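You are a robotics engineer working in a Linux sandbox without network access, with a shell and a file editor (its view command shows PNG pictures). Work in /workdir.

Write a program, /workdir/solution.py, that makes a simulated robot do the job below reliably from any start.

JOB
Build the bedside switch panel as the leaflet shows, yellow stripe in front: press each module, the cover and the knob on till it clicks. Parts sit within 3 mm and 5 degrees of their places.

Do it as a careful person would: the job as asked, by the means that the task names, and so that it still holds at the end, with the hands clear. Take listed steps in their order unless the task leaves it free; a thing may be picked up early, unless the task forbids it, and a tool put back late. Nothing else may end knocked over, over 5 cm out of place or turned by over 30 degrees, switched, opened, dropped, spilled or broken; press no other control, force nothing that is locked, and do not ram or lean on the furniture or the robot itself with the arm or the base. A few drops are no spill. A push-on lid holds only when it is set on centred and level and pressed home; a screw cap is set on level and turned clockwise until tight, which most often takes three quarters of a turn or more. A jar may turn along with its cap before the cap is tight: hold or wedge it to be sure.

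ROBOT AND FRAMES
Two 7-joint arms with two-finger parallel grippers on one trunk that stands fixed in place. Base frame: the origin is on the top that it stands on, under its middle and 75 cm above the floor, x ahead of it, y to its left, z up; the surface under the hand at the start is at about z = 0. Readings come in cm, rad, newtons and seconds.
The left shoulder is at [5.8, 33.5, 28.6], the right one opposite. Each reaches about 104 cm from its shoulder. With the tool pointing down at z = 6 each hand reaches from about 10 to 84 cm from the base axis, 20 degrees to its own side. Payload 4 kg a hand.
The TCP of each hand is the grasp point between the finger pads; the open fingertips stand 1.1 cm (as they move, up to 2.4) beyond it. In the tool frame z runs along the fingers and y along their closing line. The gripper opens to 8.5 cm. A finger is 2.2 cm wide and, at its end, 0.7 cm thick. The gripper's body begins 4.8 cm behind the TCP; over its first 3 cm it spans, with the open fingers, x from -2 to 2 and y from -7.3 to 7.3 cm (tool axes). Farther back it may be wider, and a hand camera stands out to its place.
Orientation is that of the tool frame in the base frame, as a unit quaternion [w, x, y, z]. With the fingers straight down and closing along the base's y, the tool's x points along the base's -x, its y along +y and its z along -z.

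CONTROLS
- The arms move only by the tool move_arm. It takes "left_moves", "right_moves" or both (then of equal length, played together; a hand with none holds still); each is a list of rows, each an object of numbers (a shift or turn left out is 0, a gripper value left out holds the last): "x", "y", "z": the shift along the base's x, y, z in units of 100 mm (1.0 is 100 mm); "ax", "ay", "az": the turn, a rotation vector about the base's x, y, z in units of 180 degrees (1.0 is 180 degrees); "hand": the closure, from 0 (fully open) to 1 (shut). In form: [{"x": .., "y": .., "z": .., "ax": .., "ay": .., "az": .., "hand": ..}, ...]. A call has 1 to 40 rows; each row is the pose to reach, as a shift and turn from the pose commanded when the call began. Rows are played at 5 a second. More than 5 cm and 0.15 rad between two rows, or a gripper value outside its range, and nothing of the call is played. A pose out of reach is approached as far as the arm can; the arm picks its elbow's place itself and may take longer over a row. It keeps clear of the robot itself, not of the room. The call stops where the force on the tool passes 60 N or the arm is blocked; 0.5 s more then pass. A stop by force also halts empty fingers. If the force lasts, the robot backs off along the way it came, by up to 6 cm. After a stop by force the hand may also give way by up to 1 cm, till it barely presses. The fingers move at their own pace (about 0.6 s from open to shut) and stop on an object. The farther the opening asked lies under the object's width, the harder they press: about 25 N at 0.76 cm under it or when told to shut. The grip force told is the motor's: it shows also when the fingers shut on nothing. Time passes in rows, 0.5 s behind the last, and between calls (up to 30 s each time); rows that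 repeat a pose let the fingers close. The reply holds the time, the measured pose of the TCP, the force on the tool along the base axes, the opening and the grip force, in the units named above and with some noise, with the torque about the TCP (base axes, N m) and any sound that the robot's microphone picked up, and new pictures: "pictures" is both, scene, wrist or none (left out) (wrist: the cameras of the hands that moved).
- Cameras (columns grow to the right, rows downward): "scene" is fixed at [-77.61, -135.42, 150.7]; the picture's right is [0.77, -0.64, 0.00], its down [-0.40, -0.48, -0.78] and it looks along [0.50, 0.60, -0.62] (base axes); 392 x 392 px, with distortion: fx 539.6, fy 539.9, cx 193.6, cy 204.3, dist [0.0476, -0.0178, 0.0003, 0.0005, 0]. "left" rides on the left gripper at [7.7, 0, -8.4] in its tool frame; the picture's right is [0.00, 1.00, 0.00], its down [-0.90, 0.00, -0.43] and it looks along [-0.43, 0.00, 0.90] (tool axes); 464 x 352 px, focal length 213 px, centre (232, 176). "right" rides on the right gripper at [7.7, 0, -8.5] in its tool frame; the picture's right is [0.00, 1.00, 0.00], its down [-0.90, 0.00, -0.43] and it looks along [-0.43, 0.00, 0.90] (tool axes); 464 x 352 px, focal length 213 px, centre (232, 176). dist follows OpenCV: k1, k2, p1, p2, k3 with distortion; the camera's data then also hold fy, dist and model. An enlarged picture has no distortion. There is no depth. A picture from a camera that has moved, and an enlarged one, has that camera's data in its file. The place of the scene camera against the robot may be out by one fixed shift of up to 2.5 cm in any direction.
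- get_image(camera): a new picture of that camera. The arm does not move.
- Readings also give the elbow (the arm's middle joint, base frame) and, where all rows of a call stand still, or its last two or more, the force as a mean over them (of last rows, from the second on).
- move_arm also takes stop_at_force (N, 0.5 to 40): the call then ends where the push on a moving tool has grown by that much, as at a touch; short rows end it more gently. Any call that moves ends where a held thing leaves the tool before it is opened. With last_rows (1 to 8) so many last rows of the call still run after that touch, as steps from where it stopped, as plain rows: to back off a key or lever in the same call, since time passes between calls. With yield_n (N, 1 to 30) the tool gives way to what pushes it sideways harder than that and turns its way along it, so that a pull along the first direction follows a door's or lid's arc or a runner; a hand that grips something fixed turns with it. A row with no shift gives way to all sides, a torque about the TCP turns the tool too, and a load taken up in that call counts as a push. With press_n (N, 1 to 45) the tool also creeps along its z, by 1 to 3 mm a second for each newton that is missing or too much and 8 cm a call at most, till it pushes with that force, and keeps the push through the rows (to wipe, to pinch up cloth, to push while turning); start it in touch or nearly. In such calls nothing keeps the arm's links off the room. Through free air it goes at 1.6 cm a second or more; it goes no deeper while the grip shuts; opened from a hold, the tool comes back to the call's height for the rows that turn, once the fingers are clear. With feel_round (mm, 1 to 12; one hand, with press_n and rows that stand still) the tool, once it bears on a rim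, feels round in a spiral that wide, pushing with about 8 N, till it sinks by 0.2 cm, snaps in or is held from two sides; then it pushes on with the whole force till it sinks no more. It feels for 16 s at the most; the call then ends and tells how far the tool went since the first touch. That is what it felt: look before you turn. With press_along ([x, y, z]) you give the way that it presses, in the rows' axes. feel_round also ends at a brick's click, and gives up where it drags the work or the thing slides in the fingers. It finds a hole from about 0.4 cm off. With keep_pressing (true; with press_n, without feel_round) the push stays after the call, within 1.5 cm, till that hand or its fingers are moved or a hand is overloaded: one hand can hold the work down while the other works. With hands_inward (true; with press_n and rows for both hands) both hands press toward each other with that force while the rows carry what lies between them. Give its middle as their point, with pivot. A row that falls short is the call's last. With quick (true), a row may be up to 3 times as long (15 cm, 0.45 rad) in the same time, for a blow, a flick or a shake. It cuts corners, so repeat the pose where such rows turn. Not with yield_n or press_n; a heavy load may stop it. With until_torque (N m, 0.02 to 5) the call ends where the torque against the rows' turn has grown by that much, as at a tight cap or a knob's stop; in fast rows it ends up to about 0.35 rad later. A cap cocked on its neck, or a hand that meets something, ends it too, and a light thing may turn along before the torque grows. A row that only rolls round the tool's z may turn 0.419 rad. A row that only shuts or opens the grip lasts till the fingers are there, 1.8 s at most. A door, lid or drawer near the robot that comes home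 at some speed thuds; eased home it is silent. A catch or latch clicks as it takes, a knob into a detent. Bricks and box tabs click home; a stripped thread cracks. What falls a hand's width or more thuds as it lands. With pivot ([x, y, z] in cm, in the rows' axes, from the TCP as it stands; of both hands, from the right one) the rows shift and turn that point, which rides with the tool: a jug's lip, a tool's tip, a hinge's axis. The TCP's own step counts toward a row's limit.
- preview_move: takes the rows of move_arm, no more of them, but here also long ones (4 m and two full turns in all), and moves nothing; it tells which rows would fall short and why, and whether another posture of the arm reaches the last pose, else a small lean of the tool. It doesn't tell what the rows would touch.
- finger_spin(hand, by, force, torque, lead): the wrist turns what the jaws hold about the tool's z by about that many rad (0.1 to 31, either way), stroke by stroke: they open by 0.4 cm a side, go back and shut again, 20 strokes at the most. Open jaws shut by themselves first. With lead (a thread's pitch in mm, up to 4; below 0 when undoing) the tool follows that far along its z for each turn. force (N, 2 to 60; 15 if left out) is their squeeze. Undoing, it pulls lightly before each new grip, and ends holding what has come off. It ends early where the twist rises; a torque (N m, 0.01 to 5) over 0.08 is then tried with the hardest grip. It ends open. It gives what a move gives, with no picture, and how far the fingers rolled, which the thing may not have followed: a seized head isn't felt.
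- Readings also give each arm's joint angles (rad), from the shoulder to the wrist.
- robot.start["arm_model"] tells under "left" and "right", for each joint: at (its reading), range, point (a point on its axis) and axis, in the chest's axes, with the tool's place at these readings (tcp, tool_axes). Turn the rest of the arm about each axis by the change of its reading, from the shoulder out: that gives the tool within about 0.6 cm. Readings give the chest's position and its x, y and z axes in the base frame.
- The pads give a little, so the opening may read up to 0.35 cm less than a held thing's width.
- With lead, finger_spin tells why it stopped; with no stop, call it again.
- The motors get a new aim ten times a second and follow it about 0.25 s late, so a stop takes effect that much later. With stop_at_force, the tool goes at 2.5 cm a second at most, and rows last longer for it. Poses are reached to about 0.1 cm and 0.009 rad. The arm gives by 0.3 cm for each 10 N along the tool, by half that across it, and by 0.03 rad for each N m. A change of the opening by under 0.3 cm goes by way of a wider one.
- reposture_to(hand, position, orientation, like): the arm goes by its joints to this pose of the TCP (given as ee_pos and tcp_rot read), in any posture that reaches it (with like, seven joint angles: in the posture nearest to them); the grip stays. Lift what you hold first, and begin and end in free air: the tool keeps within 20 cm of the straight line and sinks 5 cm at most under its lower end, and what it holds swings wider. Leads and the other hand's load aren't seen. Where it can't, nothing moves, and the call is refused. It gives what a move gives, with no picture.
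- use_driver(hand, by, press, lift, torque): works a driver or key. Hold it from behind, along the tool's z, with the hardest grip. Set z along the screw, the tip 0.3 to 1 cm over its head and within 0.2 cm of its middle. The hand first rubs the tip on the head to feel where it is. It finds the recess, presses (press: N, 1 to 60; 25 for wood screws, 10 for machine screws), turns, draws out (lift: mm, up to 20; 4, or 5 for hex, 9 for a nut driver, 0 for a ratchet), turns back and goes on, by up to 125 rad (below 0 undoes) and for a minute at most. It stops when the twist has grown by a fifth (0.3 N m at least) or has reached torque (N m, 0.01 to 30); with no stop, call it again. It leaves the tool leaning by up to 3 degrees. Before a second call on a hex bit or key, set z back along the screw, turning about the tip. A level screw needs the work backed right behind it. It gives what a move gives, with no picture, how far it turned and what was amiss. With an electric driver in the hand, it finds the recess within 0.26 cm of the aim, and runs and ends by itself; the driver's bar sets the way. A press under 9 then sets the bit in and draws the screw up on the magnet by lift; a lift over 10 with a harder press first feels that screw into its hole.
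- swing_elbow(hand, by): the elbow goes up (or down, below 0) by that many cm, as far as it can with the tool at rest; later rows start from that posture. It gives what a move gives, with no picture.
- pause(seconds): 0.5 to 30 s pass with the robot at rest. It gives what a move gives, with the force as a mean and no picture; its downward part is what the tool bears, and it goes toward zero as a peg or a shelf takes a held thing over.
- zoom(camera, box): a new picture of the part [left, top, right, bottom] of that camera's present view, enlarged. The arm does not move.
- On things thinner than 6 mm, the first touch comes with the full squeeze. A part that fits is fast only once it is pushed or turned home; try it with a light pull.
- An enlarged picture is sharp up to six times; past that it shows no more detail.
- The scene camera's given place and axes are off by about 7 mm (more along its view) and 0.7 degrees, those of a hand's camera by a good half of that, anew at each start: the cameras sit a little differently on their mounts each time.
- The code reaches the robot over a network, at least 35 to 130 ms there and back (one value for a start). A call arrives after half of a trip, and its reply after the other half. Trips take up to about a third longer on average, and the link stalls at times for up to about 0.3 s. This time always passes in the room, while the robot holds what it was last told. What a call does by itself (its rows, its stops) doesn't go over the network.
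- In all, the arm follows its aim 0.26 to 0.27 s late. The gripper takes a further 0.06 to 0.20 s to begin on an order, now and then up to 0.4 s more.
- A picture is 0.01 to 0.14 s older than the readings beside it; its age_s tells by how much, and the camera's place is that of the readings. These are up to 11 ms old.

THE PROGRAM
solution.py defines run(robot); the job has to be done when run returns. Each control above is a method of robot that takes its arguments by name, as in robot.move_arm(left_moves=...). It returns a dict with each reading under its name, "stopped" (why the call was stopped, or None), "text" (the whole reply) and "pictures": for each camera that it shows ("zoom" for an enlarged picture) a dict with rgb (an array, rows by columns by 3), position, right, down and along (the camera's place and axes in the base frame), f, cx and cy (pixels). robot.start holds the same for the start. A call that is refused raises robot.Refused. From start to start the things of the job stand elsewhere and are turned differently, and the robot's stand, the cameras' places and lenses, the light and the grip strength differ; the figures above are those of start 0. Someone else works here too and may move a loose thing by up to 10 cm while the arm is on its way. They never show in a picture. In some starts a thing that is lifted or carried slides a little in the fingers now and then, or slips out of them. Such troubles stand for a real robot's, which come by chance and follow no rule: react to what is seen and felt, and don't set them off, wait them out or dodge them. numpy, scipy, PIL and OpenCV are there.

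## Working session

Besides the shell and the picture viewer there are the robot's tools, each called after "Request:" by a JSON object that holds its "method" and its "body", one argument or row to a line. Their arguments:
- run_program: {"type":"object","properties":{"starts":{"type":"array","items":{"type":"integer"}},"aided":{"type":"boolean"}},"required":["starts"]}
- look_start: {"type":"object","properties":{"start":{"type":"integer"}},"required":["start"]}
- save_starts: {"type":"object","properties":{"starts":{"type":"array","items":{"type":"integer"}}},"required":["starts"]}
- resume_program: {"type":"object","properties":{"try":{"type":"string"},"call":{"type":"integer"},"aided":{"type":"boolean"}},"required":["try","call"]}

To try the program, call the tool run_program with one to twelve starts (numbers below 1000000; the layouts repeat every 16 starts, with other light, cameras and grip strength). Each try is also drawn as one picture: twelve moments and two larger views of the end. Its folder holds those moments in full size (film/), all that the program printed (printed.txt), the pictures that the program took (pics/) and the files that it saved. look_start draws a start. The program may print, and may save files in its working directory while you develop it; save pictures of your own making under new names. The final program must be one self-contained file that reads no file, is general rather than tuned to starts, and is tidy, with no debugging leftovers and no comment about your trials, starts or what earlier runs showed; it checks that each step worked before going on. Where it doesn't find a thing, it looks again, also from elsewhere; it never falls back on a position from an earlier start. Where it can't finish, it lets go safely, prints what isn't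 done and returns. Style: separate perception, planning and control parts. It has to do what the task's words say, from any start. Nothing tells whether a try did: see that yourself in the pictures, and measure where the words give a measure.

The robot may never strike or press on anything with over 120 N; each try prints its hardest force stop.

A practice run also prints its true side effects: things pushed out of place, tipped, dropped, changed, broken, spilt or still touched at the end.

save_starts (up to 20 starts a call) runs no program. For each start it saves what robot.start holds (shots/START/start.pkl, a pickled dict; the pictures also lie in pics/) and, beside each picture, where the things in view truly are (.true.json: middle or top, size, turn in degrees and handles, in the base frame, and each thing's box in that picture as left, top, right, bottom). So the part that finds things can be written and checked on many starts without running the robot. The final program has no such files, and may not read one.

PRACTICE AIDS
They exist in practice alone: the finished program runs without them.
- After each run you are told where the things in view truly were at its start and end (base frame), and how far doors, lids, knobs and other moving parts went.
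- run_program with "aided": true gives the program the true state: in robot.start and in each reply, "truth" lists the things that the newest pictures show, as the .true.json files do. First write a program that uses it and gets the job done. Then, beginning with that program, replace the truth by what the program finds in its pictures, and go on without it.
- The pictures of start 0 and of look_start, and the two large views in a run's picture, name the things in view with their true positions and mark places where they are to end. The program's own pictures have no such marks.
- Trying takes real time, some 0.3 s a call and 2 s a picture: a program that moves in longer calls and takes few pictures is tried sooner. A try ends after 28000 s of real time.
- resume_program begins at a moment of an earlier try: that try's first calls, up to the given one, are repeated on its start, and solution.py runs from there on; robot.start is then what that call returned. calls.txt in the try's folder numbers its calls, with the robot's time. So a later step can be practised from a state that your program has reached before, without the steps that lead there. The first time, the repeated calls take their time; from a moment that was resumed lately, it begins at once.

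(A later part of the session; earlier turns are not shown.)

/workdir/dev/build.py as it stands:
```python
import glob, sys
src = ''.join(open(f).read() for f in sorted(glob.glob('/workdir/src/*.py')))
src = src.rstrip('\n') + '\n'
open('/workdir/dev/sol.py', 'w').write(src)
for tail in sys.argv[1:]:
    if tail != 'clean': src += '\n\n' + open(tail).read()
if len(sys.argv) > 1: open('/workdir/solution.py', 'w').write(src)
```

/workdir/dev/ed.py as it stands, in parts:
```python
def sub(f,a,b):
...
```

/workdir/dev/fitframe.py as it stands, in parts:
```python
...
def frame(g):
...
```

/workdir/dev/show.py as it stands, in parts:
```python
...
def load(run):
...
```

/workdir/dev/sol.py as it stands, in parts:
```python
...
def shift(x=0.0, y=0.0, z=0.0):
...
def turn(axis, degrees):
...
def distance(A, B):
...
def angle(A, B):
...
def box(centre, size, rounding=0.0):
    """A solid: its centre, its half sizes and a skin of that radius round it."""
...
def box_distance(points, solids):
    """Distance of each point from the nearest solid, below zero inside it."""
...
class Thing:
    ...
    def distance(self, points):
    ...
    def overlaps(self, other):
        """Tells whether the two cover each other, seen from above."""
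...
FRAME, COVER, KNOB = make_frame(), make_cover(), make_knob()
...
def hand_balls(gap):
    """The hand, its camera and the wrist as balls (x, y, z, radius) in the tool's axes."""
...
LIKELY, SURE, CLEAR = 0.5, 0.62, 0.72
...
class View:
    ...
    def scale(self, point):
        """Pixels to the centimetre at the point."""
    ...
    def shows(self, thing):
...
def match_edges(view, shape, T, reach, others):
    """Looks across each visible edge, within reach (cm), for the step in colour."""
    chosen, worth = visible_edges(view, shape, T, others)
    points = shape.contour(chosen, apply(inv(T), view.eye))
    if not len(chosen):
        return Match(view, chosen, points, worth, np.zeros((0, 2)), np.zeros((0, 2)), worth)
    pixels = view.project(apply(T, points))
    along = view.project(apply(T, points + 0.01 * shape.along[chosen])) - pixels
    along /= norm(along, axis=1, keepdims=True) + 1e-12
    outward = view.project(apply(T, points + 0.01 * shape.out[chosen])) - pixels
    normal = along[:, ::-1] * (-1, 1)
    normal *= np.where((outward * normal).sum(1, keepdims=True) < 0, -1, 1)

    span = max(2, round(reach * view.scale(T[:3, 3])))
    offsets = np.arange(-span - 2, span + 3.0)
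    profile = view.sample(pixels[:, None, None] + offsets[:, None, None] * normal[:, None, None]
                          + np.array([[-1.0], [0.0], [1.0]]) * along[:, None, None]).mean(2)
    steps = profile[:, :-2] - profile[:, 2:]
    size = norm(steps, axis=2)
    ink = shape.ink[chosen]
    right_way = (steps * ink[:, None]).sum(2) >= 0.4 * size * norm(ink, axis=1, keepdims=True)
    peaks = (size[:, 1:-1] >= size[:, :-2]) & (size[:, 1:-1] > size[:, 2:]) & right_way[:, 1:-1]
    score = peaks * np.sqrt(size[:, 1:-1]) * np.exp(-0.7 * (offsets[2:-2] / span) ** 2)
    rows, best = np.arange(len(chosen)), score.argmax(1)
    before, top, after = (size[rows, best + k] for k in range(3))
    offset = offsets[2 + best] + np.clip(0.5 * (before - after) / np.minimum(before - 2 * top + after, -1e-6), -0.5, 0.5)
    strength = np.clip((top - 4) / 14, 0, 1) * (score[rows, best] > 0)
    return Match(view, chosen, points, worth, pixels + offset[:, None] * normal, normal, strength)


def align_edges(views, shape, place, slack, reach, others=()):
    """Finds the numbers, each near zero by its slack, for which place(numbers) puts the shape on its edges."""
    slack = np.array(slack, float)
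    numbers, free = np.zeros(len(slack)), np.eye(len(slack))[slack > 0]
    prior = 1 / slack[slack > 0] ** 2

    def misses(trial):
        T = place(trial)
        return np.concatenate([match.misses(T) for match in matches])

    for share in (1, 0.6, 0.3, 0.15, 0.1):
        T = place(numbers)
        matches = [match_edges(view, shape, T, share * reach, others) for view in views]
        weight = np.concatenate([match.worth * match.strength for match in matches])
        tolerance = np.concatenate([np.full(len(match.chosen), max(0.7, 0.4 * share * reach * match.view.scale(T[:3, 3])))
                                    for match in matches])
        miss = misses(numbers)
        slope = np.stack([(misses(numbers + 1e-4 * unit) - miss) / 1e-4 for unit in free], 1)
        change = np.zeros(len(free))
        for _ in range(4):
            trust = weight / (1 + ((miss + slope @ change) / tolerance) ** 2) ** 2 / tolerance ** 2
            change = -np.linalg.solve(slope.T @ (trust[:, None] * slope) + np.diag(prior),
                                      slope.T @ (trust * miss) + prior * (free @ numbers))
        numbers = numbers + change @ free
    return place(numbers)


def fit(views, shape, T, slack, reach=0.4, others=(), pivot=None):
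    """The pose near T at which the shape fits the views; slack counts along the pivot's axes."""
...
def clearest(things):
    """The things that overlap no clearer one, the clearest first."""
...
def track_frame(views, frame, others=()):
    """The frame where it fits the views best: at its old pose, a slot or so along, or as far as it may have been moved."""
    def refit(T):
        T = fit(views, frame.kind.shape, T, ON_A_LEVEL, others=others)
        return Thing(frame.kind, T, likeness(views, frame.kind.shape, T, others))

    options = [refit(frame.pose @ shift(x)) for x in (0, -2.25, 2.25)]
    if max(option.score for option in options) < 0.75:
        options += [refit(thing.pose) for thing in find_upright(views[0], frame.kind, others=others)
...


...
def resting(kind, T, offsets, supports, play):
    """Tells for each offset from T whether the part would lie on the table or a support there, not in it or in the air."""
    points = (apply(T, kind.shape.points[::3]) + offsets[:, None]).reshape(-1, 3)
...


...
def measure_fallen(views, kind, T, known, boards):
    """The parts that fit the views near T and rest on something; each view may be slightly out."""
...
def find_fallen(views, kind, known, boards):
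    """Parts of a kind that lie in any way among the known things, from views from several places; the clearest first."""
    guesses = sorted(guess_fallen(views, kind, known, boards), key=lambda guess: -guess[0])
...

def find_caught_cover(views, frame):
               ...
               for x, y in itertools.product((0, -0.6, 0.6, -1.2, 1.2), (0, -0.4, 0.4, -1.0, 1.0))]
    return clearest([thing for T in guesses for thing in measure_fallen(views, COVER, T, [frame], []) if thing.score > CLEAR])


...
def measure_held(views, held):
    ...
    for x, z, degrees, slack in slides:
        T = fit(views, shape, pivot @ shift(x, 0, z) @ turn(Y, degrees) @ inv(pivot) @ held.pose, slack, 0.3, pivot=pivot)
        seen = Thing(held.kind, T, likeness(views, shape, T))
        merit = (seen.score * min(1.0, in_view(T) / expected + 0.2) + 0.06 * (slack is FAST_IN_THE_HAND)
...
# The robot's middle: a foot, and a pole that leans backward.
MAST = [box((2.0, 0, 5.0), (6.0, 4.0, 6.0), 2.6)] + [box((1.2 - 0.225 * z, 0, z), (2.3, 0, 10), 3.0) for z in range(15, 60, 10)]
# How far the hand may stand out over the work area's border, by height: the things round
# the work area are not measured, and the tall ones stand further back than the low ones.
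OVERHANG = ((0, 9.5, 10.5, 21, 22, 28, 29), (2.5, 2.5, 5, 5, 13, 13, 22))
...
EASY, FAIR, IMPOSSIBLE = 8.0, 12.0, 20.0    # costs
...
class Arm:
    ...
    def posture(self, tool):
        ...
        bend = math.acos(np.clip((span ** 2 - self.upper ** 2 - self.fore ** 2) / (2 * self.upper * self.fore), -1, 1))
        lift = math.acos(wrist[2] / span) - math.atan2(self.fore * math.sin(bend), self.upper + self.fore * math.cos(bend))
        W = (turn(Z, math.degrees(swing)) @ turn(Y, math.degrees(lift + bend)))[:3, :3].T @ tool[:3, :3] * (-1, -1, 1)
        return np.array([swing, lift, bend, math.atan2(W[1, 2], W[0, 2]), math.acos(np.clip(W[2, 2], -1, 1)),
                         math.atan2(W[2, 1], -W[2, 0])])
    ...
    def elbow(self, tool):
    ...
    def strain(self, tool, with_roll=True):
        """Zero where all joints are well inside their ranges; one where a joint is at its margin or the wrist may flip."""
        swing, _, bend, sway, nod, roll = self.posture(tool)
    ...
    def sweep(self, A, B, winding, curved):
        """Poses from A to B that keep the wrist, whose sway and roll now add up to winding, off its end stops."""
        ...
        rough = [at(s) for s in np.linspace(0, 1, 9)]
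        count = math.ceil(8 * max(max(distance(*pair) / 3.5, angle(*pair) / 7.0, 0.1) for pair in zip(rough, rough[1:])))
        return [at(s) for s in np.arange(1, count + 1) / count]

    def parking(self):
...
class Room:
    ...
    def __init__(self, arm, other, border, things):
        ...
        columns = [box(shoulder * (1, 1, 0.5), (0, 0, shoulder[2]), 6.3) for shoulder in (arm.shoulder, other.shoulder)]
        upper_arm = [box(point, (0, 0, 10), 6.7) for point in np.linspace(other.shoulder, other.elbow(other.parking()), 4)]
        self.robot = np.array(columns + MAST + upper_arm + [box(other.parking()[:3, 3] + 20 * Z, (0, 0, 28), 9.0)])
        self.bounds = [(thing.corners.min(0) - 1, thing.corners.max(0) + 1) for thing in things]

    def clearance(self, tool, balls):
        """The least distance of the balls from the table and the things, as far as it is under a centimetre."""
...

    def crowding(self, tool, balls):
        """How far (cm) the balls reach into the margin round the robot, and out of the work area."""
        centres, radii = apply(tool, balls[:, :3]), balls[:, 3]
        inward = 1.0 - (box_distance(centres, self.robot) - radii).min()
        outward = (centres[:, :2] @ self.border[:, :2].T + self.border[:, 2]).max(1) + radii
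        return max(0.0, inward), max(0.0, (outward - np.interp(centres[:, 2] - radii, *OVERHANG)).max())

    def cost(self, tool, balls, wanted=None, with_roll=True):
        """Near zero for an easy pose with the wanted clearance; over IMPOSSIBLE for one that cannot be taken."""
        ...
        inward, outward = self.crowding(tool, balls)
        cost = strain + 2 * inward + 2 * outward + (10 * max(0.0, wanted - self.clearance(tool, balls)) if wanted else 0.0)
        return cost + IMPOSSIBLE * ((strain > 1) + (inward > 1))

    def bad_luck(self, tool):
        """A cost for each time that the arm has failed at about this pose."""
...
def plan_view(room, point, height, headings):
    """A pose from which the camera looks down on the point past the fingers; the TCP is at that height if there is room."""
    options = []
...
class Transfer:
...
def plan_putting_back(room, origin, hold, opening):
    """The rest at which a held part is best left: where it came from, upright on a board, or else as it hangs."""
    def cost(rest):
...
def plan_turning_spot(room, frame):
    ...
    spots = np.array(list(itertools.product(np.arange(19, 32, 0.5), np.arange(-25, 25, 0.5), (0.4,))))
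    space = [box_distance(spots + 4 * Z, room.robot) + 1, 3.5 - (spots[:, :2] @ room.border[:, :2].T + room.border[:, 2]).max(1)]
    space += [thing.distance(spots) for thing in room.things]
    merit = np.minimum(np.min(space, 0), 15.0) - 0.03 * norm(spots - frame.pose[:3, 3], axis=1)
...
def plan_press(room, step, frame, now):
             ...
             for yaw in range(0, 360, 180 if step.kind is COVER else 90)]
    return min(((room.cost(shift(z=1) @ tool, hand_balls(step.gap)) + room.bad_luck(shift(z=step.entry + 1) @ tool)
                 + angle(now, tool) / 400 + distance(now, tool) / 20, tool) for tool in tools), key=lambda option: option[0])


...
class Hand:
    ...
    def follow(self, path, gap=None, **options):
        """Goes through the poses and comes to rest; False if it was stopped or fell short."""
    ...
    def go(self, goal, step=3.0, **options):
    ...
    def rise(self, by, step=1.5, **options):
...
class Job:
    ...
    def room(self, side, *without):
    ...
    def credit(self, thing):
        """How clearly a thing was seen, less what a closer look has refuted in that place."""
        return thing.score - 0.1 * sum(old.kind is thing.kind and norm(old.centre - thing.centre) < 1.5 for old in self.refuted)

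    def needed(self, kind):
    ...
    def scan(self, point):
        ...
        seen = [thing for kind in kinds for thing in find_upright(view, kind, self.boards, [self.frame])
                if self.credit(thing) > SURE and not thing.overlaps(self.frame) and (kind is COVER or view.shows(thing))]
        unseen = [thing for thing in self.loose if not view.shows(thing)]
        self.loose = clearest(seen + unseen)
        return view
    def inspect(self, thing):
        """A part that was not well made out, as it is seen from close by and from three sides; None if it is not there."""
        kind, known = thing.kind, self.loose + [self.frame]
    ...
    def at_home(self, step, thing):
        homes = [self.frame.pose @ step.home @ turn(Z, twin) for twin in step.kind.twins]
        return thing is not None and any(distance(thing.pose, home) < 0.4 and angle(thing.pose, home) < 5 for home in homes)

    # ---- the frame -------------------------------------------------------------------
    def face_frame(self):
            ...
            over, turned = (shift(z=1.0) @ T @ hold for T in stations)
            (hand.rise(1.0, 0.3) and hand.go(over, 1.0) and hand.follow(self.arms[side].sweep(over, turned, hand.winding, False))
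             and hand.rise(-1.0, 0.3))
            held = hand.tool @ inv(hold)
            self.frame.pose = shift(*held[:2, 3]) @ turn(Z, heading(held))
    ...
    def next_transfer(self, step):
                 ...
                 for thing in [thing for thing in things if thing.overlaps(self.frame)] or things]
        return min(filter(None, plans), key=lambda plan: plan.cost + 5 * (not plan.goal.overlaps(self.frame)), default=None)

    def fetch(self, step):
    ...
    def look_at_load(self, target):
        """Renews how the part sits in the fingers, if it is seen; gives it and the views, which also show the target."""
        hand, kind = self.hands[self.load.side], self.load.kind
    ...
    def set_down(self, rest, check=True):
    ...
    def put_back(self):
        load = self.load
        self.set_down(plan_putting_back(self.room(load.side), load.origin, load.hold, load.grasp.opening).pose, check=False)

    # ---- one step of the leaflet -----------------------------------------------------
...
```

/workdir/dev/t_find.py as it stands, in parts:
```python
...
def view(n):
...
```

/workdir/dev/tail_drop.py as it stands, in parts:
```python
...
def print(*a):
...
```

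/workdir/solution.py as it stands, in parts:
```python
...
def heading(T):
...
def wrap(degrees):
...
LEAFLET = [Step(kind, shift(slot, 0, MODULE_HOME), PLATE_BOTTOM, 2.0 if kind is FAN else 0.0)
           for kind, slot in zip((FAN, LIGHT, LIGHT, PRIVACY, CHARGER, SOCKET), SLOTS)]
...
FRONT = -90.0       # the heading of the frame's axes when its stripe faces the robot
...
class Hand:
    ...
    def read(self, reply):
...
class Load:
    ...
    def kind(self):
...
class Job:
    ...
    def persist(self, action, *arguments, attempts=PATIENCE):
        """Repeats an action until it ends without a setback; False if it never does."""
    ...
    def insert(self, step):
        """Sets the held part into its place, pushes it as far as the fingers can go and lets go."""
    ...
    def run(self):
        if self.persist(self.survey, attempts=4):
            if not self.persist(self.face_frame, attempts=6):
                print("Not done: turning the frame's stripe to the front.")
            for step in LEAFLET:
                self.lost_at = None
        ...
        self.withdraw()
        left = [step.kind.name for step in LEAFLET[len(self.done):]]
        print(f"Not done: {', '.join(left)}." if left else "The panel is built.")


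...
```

```bash
cd /workdir; rm -rf src_023; cp -r src src_023; cd dev; cat ed.py; cat > wrap_edit.py <<'EOF'
from ed import *
sub(P, """    offset = offsets[2 + best] + np.clip(0.5 * (before - after) / np.minimum(before - 2 * top + after, -1e-6), -0.5, 0.5)
""", """    curvature = np.minimum(before - 2 * top + after, -1e-6)
    offset = offsets[2 + best] + np.clip(0.5 * (before - after) / curvature, -0.5, 0.5)
""")
sub(P, """        tolerance = np.concatenate([np.full(len(match.chosen), max(0.7, 0.4 * share * reach * match.view.scale(T[:3, 3])))
                                    for match in matches])
""", """        tolerance = np.repeat([max(0.7, 0.4 * share * reach * view.scale(T[:3, 3])) for view in views],
                              [len(match.chosen) for match in matches])
""")
sub(P, '''"""The frame where it fits the views best: at its old pose, a slot or so along, or as far as it may have been moved."""''',
       '''"""The frame where it fits the views best: at its old pose, a slot along, or as far as it may have been moved."""''')
sub(P, '''"""Tells for each offset from T whether the part would lie on the table or a support there, not in it or in the air."""''',
       '''"""Tells for each offset from T whether the part would lie on the table or a support, not in it or in the air."""''')
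sub(P, '''"""Parts of a kind that lie in any way among the known things, from views from several places; the clearest first."""''',
       '''"""Parts of a kind that lie in any way among the known things, seen from several places; the clearest first."""''')
sub(P, """    return clearest([thing for T in guesses for thing in measure_fallen(views, COVER, T, [frame], []) if thing.score > CLEAR])
""", """    found = [thing for T in guesses for thing in measure_fallen(views, COVER, T, [frame], [])]
    return clearest([thing for thing in found if thing.score > CLEAR])
""")
sub(P, """        T = fit(views, shape, pivot @ shift(x, 0, z) @ turn(Y, degrees) @ inv(pivot) @ held.pose, slack, 0.3, pivot=pivot)
""", """        guess = pivot @ shift(x, 0, z) @ turn(Y, degrees) @ inv(pivot) @ held.pose
        T = fit(views, shape, guess, slack, 0.3, pivot=pivot)
""")
sub(L, """MAST = [box((2.0, 0, 5.0), (6.0, 4.0, 6.0), 2.6)] + [box((1.2 - 0.225 * z, 0, z), (2.3, 0, 10), 3.0) for z in range(15, 60, 10)]
""", """MAST = [box((2.0, 0, 5.0), (6.0, 4.0, 6.0), 2.6)]
MAST += [box((1.2 - 0.225 * z, 0, z), (2.3, 0, 10), 3.0) for z in range(15, 60, 10)]
""")
sub(L, """        lift = math.acos(wrist[2] / span) - math.atan2(self.fore * math.sin(bend), self.upper + self.fore * math.cos(bend))
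""", """        lift = math.acos(wrist[2] / span)
        lift -= math.atan2(self.fore * math.sin(bend), self.upper + self.fore * math.cos(bend))
""")
sub(L, '''"""Zero where all joints are well inside their ranges; one where a joint is at its margin or the wrist may flip."""''',
       '''"""Zero where all joints are well inside their ranges; one where one is at its margin or the wrist may flip."""''')
sub(L, """        count = math.ceil(8 * max(max(distance(*pair) / 3.5, angle(*pair) / 7.0, 0.1) for pair in zip(rough, rough[1:])))
""", """        pace = max(max(distance(*pair) / 3.5, angle(*pair) / 7.0, 0.1) for pair in zip(rough, rough[1:]))
        count = math.ceil(8 * pace)
""")
sub(L, """        upper_arm = [box(point, (0, 0, 10), 6.7) for point in np.linspace(other.shoulder, other.elbow(other.parking()), 4)]
        self.robot = np.array(columns + MAST + upper_arm + [box(other.parking()[:3, 3] + 20 * Z, (0, 0, 28), 9.0)])
""", """        parked = other.parking()
        upper_arm = [box(point, (0, 0, 10), 6.7) for point in np.linspace(other.shoulder, other.elbow(parked), 4)]
        self.robot = np.array(columns + MAST + upper_arm + [box(parked[:3, 3] + 20 * Z, (0, 0, 28), 9.0)])
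""")
sub(L, """        cost = strain + 2 * inward + 2 * outward + (10 * max(0.0, wanted - self.clearance(tool, balls)) if wanted else 0.0)
        return cost + IMPOSSIBLE * ((strain > 1) + (inward > 1))
""", """        lacking = max(0.0, wanted - self.clearance(tool, balls)) if wanted else 0.0
        return strain + 2 * inward + 2 * outward + 10 * lacking + IMPOSSIBLE * ((strain > 1) + (inward > 1))
""")
sub(L, '''"""A pose from which the camera looks down on the point past the fingers; the TCP is at that height if there is room."""''',
       '''"""Cost and pose for looking down on the point past the fingers; the TCP is at that height if there is room."""''')
sub(L, """    space = [box_distance(spots + 4 * Z, room.robot) + 1, 3.5 - (spots[:, :2] @ room.border[:, :2].T + room.border[:, 2]).max(1)]
""", """    space = [box_distance(spots + 4 * Z, room.robot) + 1, 3.5 - room.beyond_border(spots)]
""")
sub(L, """        outward = (centres[:, :2] @ self.border[:, :2].T + self.border[:, 2]).max(1) + radii
""", """        outward = self.beyond_border(centres) + radii
""")
sub(L, """    def crowding(self, tool, balls):
""", """    def beyond_border(self, points):
        return (points[:, :2] @ self.border[:, :2].T + self.border[:, 2]).max(1)

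    def crowding(self, tool, balls):
""")
sub(L, """    return min(((room.cost(shift(z=1) @ tool, hand_balls(step.gap)) + room.bad_luck(shift(z=step.entry + 1) @ tool)
                 + angle(now, tool) / 400 + distance(now, tool) / 20, tool) for tool in tools), key=lambda option: option[0])
""", """    options = [(room.cost(shift(z=1) @ tool, hand_balls(step.gap)) + room.bad_luck(shift(z=step.entry + 1) @ tool)
                + angle(now, tool) / 400 + distance(now, tool) / 20, tool) for tool in tools]
    return min(options, key=lambda option: option[0])
""")
sub(J, """        return thing.score - 0.1 * sum(old.kind is thing.kind and norm(old.centre - thing.centre) < 1.5 for old in self.refuted)
""", """        doubts = sum(old.kind is thing.kind and norm(old.centre - thing.centre) < 1.5 for old in self.refuted)
        return thing.score - 0.1 * doubts
""")
sub(J, """                if self.credit(thing) > SURE and not thing.overlaps(self.frame) and (kind is COVER or view.shows(thing))]
""", """                if self.credit(thing) > SURE and not thing.overlaps(self.frame)
                and (kind is COVER or view.shows(thing))]
""")
sub(J, '''"""A part that was not well made out, as it is seen from close by and from three sides; None if it is not there."""''',
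       '''"""A part that was not well made out, as it is seen from three sides close by; None if it is not there."""''')
sub(J, """        return thing is not None and any(distance(thing.pose, home) < 0.4 and angle(thing.pose, home) < 5 for home in homes)
""", """        return bool(thing) and any(distance(thing.pose, home) < 0.4 and angle(thing.pose, home) < 5 for home in homes)
""")
sub(J, """            (hand.rise(1.0, 0.3) and hand.go(over, 1.0) and hand.follow(self.arms[side].sweep(over, turned, hand.winding, False))
             and hand.rise(-1.0, 0.3))
""", """            if hand.rise(1.0, 0.3) and hand.go(over, 1.0):
                if hand.follow(self.arms[side].sweep(over, turned, hand.winding, curved=False)):
                    hand.rise(-1.0, 0.3)
""")
sub(J, """        return min(filter(None, plans), key=lambda plan: plan.cost + 5 * (not plan.goal.overlaps(self.frame)), default=None)
""", """        return min(filter(None, plans), default=None,
                   key=lambda plan: plan.cost + 5 * (not plan.goal.overlaps(self.frame)))
""")
sub(J, '''"""Renews how the part sits in the fingers, if it is seen; gives it and the views, which also show the target."""''',
       '''"""Renews how the part sits in the fingers if it is seen; gives it and the views, which also show the target."""''')
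sub(J, """        self.set_down(plan_putting_back(self.room(load.side), load.origin, load.hold, load.grasp.opening).pose, check=False)
""", """        rest = plan_putting_back(self.room(load.side), load.origin, load.hold, load.grasp.opening)
        self.set_down(rest.pose, check=False)
""")
EOF
python3 wrap_edit.py; cd ..; awk 'length>120{print FILENAME": "FNR": "length}' src/*.py; diff -r src src_023 | grep -c '^<'; cat dev/t_plan.py
```

```text
def sub(f,a,b):
    s=open(f).read(); assert s.count(a)==1,(f,a,s.count(a)); open(f,'w').write(s.replace(a,b))
def between(f,a,b,new):
    s=open(f).read(); i=s.index(a); j=s.index(b,i+1) if b else len(s); open(f,'w').write(s[:i]+new+s[j:])
G,K,P,L,C,J=['/workdir/src/'+n for n in ('10_geometry.py','20_kit.py','30_perception.py','40_planning.py','50_control.py','60_job.py')]
46
from offline import *
for S in map(int,sys.argv[1:]):
    job=make_job(S); out=[]; t=time.time()
    for step in LEAFLET:
        for k in range(4):
            p=job.next_transfer(step); final=p and p.goal.overlaps(job.frame); out.append(step.kind.name[:3]+('' if final else '>')+' '+desc(p))
            if not p: break
            job.loose.remove(p.thing); job.hands[p.side].tool=p.goal.pose@p.grasp.hold
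            if final: break
            job.loose.append(p.goal)
        job.done.append(step); job.frame.kind=panel(job.done)
    print(S,f'{time.time()-t:.0f}s',' | '.join(out).replace(' lean 0/0','').replace('tip','t'))
```

```bash
cd /workdir/dev; export OMP_NUM_THREADS=1; python3 build.py; (python3 t_plan.py 0 1 2 3 4 5 6 7 > /tmp/p1.txt 2>&1 &) ; python3 t_plan.py 8 9 10 11 12 13 14 15 > /tmp/p2.txt 2>&1; sleep 15; cat /tmp/p1.txt /tmp/p2.txt | cut -c1-330; ls ../runs | tail -5; ls ../runs/$(ls ../runs | grep 022 | head -1); cat sm.sh
```

```text
0 4s fan c1.9 r w4.5 t1.35 | lig c1.9 r w4.5 t1.35 | lig c5.7 r w2.2 t2.30 | pri c3.0 r w4.5 t1.35 | cha c3.3 r w4.5 t1.35 | thr c1.9 l w4.5 t1.35 | cov c2.9 l w5.9 t0.05 | kno c3.1 l w2.6 t0.35
1 9s fan c6.2 r w4.4 t1.45 lean 22v/22v | lig c2.0 r w4.5 t1.35 | lig> c6.3 l w2.2 t1.56 lean 32v/32v | lig c4.0 l w4.5 t2.31 lean 12v/12v | pri> c3.0 r w4.5 t1.45 lean 22^/22^ | pri c3.3 r w4.5 t1.35 | cha c6.4 r w4.5 t1.38 lean 12v/12v | thr c2.1 l w4.5 t1.35 | cov c3.8 r w5.9 t0.06 lean 12v/12v | kno c4.1 l w2.6 t0.60 lean 12
2 2s fan c1.9 r w4.5 t1.35 | lig c1.9 r w4.5 t1.35 | lig c2.7 r w4.5 t1.35 | pri c4.0 r w4.5 t1.35 | cha c3.6 r w4.5 t1.35 | thr c1.9 l w4.5 t1.35 | cov c2.9 l w5.9 t0.05 | kno c3.0 l w2.6 t0.35
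3 3s fan c2.1 r w4.5 t1.35 | lig c2.0 r w4.5 t1.35 | lig c5.1 r w4.5 t1.92 lean 12^/12^ | pri c4.2 l w4.5 t1.92 lean 12v/12v | cha c4.2 l w4.5 t1.96 lean 22v/22v | thr c2.1 l w4.5 t1.35 | cov c3.3 l w5.9 t0.05 | kno c3.9 l w2.6 t0.60 lean 12v/12v
4 3s fan c1.9 r w4.5 t1.35 | lig c3.1 r w4.5 t1.35 | lig c6.8 r w2.2 t2.55 lean 12v/12v | pri c4.2 l w4.5 t1.96 lean 22v/22v | cha c4.1 r w4.5 t1.38 lean 12v/12v | thr c3.0 l w4.5 t1.35 | cov c3.5 l w5.9 t0.05 | kno c4.5 l w2.6 t0.60 lean 12v/12v
5 2s fan c1.8 r w4.5 t1.35 | lig c2.0 r w4.5 t1.35 | lig c6.7 r w2.2 t2.55 lean 12v/12v | pri c4.0 r w4.5 t1.35 | cha c3.1 r w4.5 t1.35 | thr c2.2 l w4.5 t1.35 | cov c3.4 l w5.9 t0.05 | kno c4.3 l w2.6 t0.60 lean 12v/12v
6 2s fan c2.9 r w4.5 t1.35 | lig c1.9 r w4.5 t1.35 | lig c7.1 r w2.2 t2.55 lean 12v/12v | pri c4.4 r w4.5 t1.35 | cha c2.6 r w4.5 t1.35 | thr c2.9 l w4.5 t1.35 | cov c2.9 l w5.9 t0.05 | kno c4.0 l w2.6 t0.60 lean 12v/12v
7 2s fan c2.2 r w4.5 t1.35 | lig c2.2 l w4.5 t1.35 | lig c3.6 r w4.5 t1.35 | pri c4.8 r w4.5 t1.38 lean 12^/12^ | cha c3.4 r w4.5 t1.38 lean 12v/12v | thr c2.1 l w4.5 t1.35 | cov c4.9 r w5.9 t0.31 lean 22v/22v | kno c4.6 r w2.6 t0.60 lean 12v/12v
8 4s fan c2.6 r w4.5 t1.35 | lig c2.0 r w4.5 t1.35 | lig c7.0 l w4.5 t1.96 lean 22v/22v | pri c7.6 l w2.2 t2.55 lean 12v/12v | cha c3.3 r w4.5 t1.35 | thr c1.8 l w4.5 t1.35 | cov c3.3 l w5.9 t0.05 | kno c3.5 l w2.6 t0.35
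9 2s fan c2.6 r w4.5 t1.35 | lig c1.9 r w4.5 t1.35 | lig c4.4 r w4.5 t1.92 lean 12^/12^ | pri c4.4 l w4.5 t1.96 lean 22v/22v | cha c2.6 r w4.5 t1.35 | thr c1.9 l w4.5 t1.35 | cov c2.8 l w5.9 t0.05 | kno c3.2 l w2.6 t0.35
10 2s fan c1.9 r w4.5 t1.35 | lig c1.9 r w4.5 t1.35 | lig c3.1 r w4.5 t1.35 | pri c4.1 r w4.5 t1.35 | cha c3.8 r w4.5 t1.35 | thr c1.9 l w4.5 t1.35 | cov c2.9 l w5.9 t0.05 | kno c3.2 l w2.6 t0.35
11 3s fan c2.1 r w4.5 t1.35 | lig c2.1 r w4.5 t1.35 | lig c6.4 r w4.5 t1.92 lean 12^/12^ | pri c4.5 l w4.5 t2.55 lean 12v/12v | cha c4.3 l w4.5 t1.96 lean 22v/22v | thr c2.2 l w4.5 t1.35 | cov c3.7 r w5.9 t0.06 lean 12v/12v | kno c3.9 l w2.6 t0.60 lean 12v/12v
12 3s fan c3.3 r w4.5 t1.35 | lig c4.9 r w4.5 t1.35 | lig c5.7 r w2.2 t2.30 | pri c4.1 l w4.5 t1.96 lean 22v/22v | cha c2.5 r w4.5 t1.35 | thr c1.9 l w4.5 t1.35 | cov c2.8 l w5.9 t0.05 | kno c3.2 l w2.6 t0.35
13 2s fan c2.9 r w4.5 t1.35 | lig c1.9 r w4.5 t1.35 | lig c7.1 r w2.2 t2.55 lean 12v/12v | pri c4.4 r w4.5 t1.35 | cha c2.8 r w4.5 t1.35 | thr c2.8 l w4.5 t1.35 | cov c2.9 l w5.9 t0.05 | kno c4.1 l w2.6 t0.60 lean 12v/12v
14 8s fan c4.7 r w4.4 t1.38 lean 12v/12v | lig c2.0 r w4.5 t1.35 | lig> c6.3 l w2.2 t1.56 lean 32v/32v | lig c4.0 l w4.5 t2.31 lean 12v/12v | pri> c3.0 r w4.5 t1.45 lean 22^/22^ | pri c3.6 r w4.5 t1.35 | cha c6.5 r w4.5 t1.38 lean 12v/12v | thr c2.2 l w4.5 t1.35 | cov c3.8 r w5.9 t0.06 lean 12v/12v | kno c3.9 l w2.6 t0.60 lean 1
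15 3s fan c2.4 r w4.5 t1.35 | lig c2.1 r w4.5 t1.35 | lig c5.6 r w2.2 t2.30 | pri c3.8 l w4.5 t1.92 lean 12v/12v | cha c4.2 r w4.5 t1.38 lean 12v/12v | thr c1.9 l w4.5 t1.35 | cov c4.6 r w5.9 t0.31 lean 22v/22v | kno c4.3 l w2.6 t0.60 lean 12v/12v
022_start5011
022_start5012
022_start5016
022_start5017
023_start5009
calls.txt
film
film.png
log.pkl
notes.txt
pics
printed.txt
solution.py
states.pkl
#!/bin/bash
# sm.sh RUN : one line per start
for d in /workdir/runs/$(printf %03d $1)_start*; do
  echo "== ${d##*start}: snaps $(grep -c snap $d/notes.txt) reach $(grep -c REACH $d/notes.txt) thud $(grep -c thud $d/notes.txt) $(tail -1 $d/printed.txt) | $(grep SETBACK $d/notes.txt | sed 's/SETBACK the //' | tr '\n' ';' | cut -c1-400)"
done
```

```bash
cd /workdir/runs; grep -l -E "SETBACK the frame" */notes.txt | tail -20; for f in $(grep -l -E "SETBACK the frame" 01[5-9]*/notes.txt 02*/notes.txt); do echo == $f; grep -n -E "SETBACK the frame" $f | cut -c1-200; done; cat ../dev/tail_rec.py | head -80
```

```text
011_start6/notes.txt
012_start6/notes.txt
015_start3/notes.txt
018_start1011/notes.txt
020_start2000/notes.txt
020_start2001/notes.txt
020_start2013/notes.txt
021_start3017/notes.txt
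022_start5011/notes.txt
== 015_start3/notes.txt
6:[40] SETBACK the frame has moved
== 018_start1011/notes.txt
6:[47] SETBACK the frame did not come along
== 020_start2000/notes.txt
188:[809] SETBACK the frame is no longer where it was
== 020_start2001/notes.txt
273:[631] SETBACK the frame is no longer where it was
275:[641] SETBACK the frame is no longer where it was
277:[650] SETBACK the frame is no longer where it was
279:[660] SETBACK the frame is no longer where it was
281:[669] SETBACK the frame is no longer where it was
283:[679] SETBACK the frame is no longer where it was
285:[688] SETBACK the frame is no longer where it was
== 020_start2013/notes.txt
278:[1786] SETBACK the frame is no longer where it was
280:[1795] SETBACK the frame is no longer where it was
282:[1804] SETBACK the frame is no longer where it was
284:[1813] SETBACK the frame is no longer where it was
286:[1822] SETBACK the frame is no longer where it was
288:[1832] SETBACK the frame is no longer where it was
290:[1841] SETBACK the frame is no longer where it was
== 021_start3017/notes.txt
5:[44] SETBACK the frame has moved
== 022_start5011/notes.txt
1:[19] SETBACK the frame did not stay where it was
import pickle, traceback, time
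class Recorder:
    def __init__(self, robot):
        self._r, self.start, self.Refused, self.log, self.notes = robot, robot.start, robot.Refused, [('start', {}, robot.start)], []
        self.states = []
    def note(self, *a):
        self.notes.append(f'[{len(self.log) - 1}] ' + ' '.join(str(x) for x in a))
    def __getattr__(self, name):
        def call(**kw):
            r = getattr(self._r, name)(**kw)
            self.log.append((name, kw, r))
            if r.get('stopped') or r.get('heard') or ('out of reach' in r.get('text', '') and name != 'swing_elbow'):
                s = 'left' if ('left_moves' in kw or kw.get('hand') == 'left') else 'right'
                self.note('    ', r.get(s + "_ee_pos"), f'F={r.get(s + "_wrist_force")} gap={r.get(s + "_finger_gap")}', r.get('heard') or '', (r.get('stopped') or '')[30:75], 'REACH' * ('out of reach' in r['text']))
            return r
        return call
def _d(x):
    if isinstance(x, (str, bool)): return x
    if isinstance(x, Step): return x.kind.name[:5]
    if isinstance(x, Thing): return f'{x.kind.name[:5]}@{np.round(x.pose[:3, 3], 2).tolist()},{heading(x.pose):.0f},{tilt(x.pose):.0f},s{x.score:.2f}'
    if isinstance(x, Grasp): return f'g(w={x.width:.2f},c={x.cost:.1f},lean={180 - tilt(x.hold):.0f})'
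    if isinstance(x, Kind): return x.name[:5]
    if isinstance(x, (tuple, list)): return ' '.join(str(_d(y)) for y in x)
    return ''
def _state(job):
    P = lambda t: (t.kind.name, t.kind.size, t.pose.copy(), t.score)
    return dict(boards=[P(t) for t in job.boards], loose=[P(t) for t in job.loose], frame=job.frame and P(job.frame), done=len(job.done), border=job.border.copy(),
                corr={s: h.correction.copy() for s, h in job.hands.items()}, lost_at=job.lost_at, tools={s: h.tool.copy() for s, h in job.hands.items()})
def _trace(name):
    f = getattr(Job, name)
    def g(self, *a, **k):
        if name in ('pick', 'press', 'search', 'set_down', 'find_frame', 'put_back'): self.robot.note(name, _d(a))
        if name in ('search', 'next_transfer', 'put_back'): self.robot.states.append((len(self.robot.log) - 1, name, _state(self)))
        try:
            r = f(self, *a, **k)
        except Setback as e:
            if not getattr(e, 'told', 0): self.robot.note('SETBACK', e); e.told = 1
            raise
        if name in ('look_at_place', 'look_at_load', 'press'): self.robot.note(' ', name, '->', _d(r))
        if name == 'search': self.robot.note(' ', name, '->', _d(self.in_stock(a[0])))
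        if name == 'inspect': self.robot.note('  inspect', _d(a), '->', _d(r) if r else 'no')
        if name == 'next_transfer' and r and not r.goal.overlaps(self.frame): self.robot.note('  via', _d(r.goal), f'c={r.cost:.1f}')
        if name == 'renew_frame': self.robot.note('   frame', _d(self.frame))
        if name == 'remeasure': self.robot.note('   re', _d(a[1]))
        return r
    setattr(Job, name, g)
for _n in ('pick', 'press', 'search', 'set_down', 'find_frame', 'put_back', 'look_at_place', 'look_at_load', 'renew_frame', 'remeasure', 'survey', 'mount', 'face_frame', 'inspect', 'next_transfer'):
    _trace(_n)
_mp = measure_placed
def measure_placed(views, step, frame):
    r = _mp(views, step, frame); _REC.note('   placed', _d(Thing(r.kind, inv(frame.pose @ step.home) @ r.pose, r.score))); return r
_run = run
def run(robot):
    global _REC
    _REC = rec = Recorder(robot); t0 = time.process_time()
    try:
        _run(rec)
    except Exception:
        rec.note(traceback.format_exc()); print(traceback.format_exc()[-400:])
    print('calls', len(rec.log), 'pictures', sum(n == 'zoom' for n, _, _ in rec.log), 'cpu', round(time.process_time() - t0))
    open('notes.txt', 'w').write('\n'.join(rec.notes) + '\n')
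    for _, _, r in rec.log[1:]:
        for p in r.get('pictures', {}).values():
            p['png'] = cv2.imencode('.png', p.pop('rgb'))[1]
    pickle.dump(rec.states, open('states.pkl', 'wb'))
    pickle.dump(rec.log, open('log.pkl', 'wb'))
```

```bash
cd /workdir/dev; cat > e2.py <<'EOF'
from ed import *
sub(J, """            if not self.persist(self.face_frame, attempts=6):
                print("Not done: turning the frame's stripe to the front.")
""", """            self.persist(self.face_frame, attempts=6)
""")
sub(J, """        left = [step.kind.name for step in LEAFLET[len(self.done):]]
        print(f"Not done: {', '.join(left)}." if left else "The panel is built.")
""", """        undone = [f"the {step.kind.name}" for step in LEAFLET[len(self.done):]]
        if not (self.frame and abs(wrap(heading(self.frame.pose) - FRONT)) < 30):
            undone.insert(0, "turning the stripe to the front")
        print(f"Not done: {', '.join(undone)}." if undone else "The panel is built.")
""")
EOF
python3 e2.py; python3 build.py clean; cd ..; python3 -m pyflakes solution.py 2>&1 | head; python3 -c "
import ast,re
s=open('solution.py').read(); t=ast.parse(s)
names=[n.name for n in ast.walk(t) if isinstance(n,(ast.FunctionDef,ast.ClassDef))]+[x.id for n in t.body if isinstance(n,ast.Assign) for x in ast.walk(n.targets[0]) if isinstance(x,ast.Name)]
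print([n for n in set(names) if len(re.findall(r'\b'+n+r'\b',s))<2])
print(len(s.splitlines()), max(map(len,s.splitlines())), re.findall(r'open\(|pickle|truth|Recorder|traceback',s))
"; tail -20 solution.py
```

```text
python3.13: No module named pyflakes
[]
1818 120 []
            self.persist(self.park, side, attempts=3)

    def run(self):
        if self.persist(self.survey, attempts=4):
            self.persist(self.face_frame, attempts=6)
            for step in LEAFLET:
                self.lost_at = None
                if not self.persist(self.mount, step, self.clicks):
                    break
                self.done.append(step)
                self.frame.kind = panel(self.done)
        self.withdraw()
        undone = [f"the {step.kind.name}" for step in LEAFLET[len(self.done):]]
        if not (self.frame and abs(wrap(heading(self.frame.pose) - FRONT)) < 30):
            undone.insert(0, "turning the stripe to the front")
        print(f"Not done: {', '.join(undone)}." if undone else "The panel is built.")


def run(robot):
    Job(robot).run()
```

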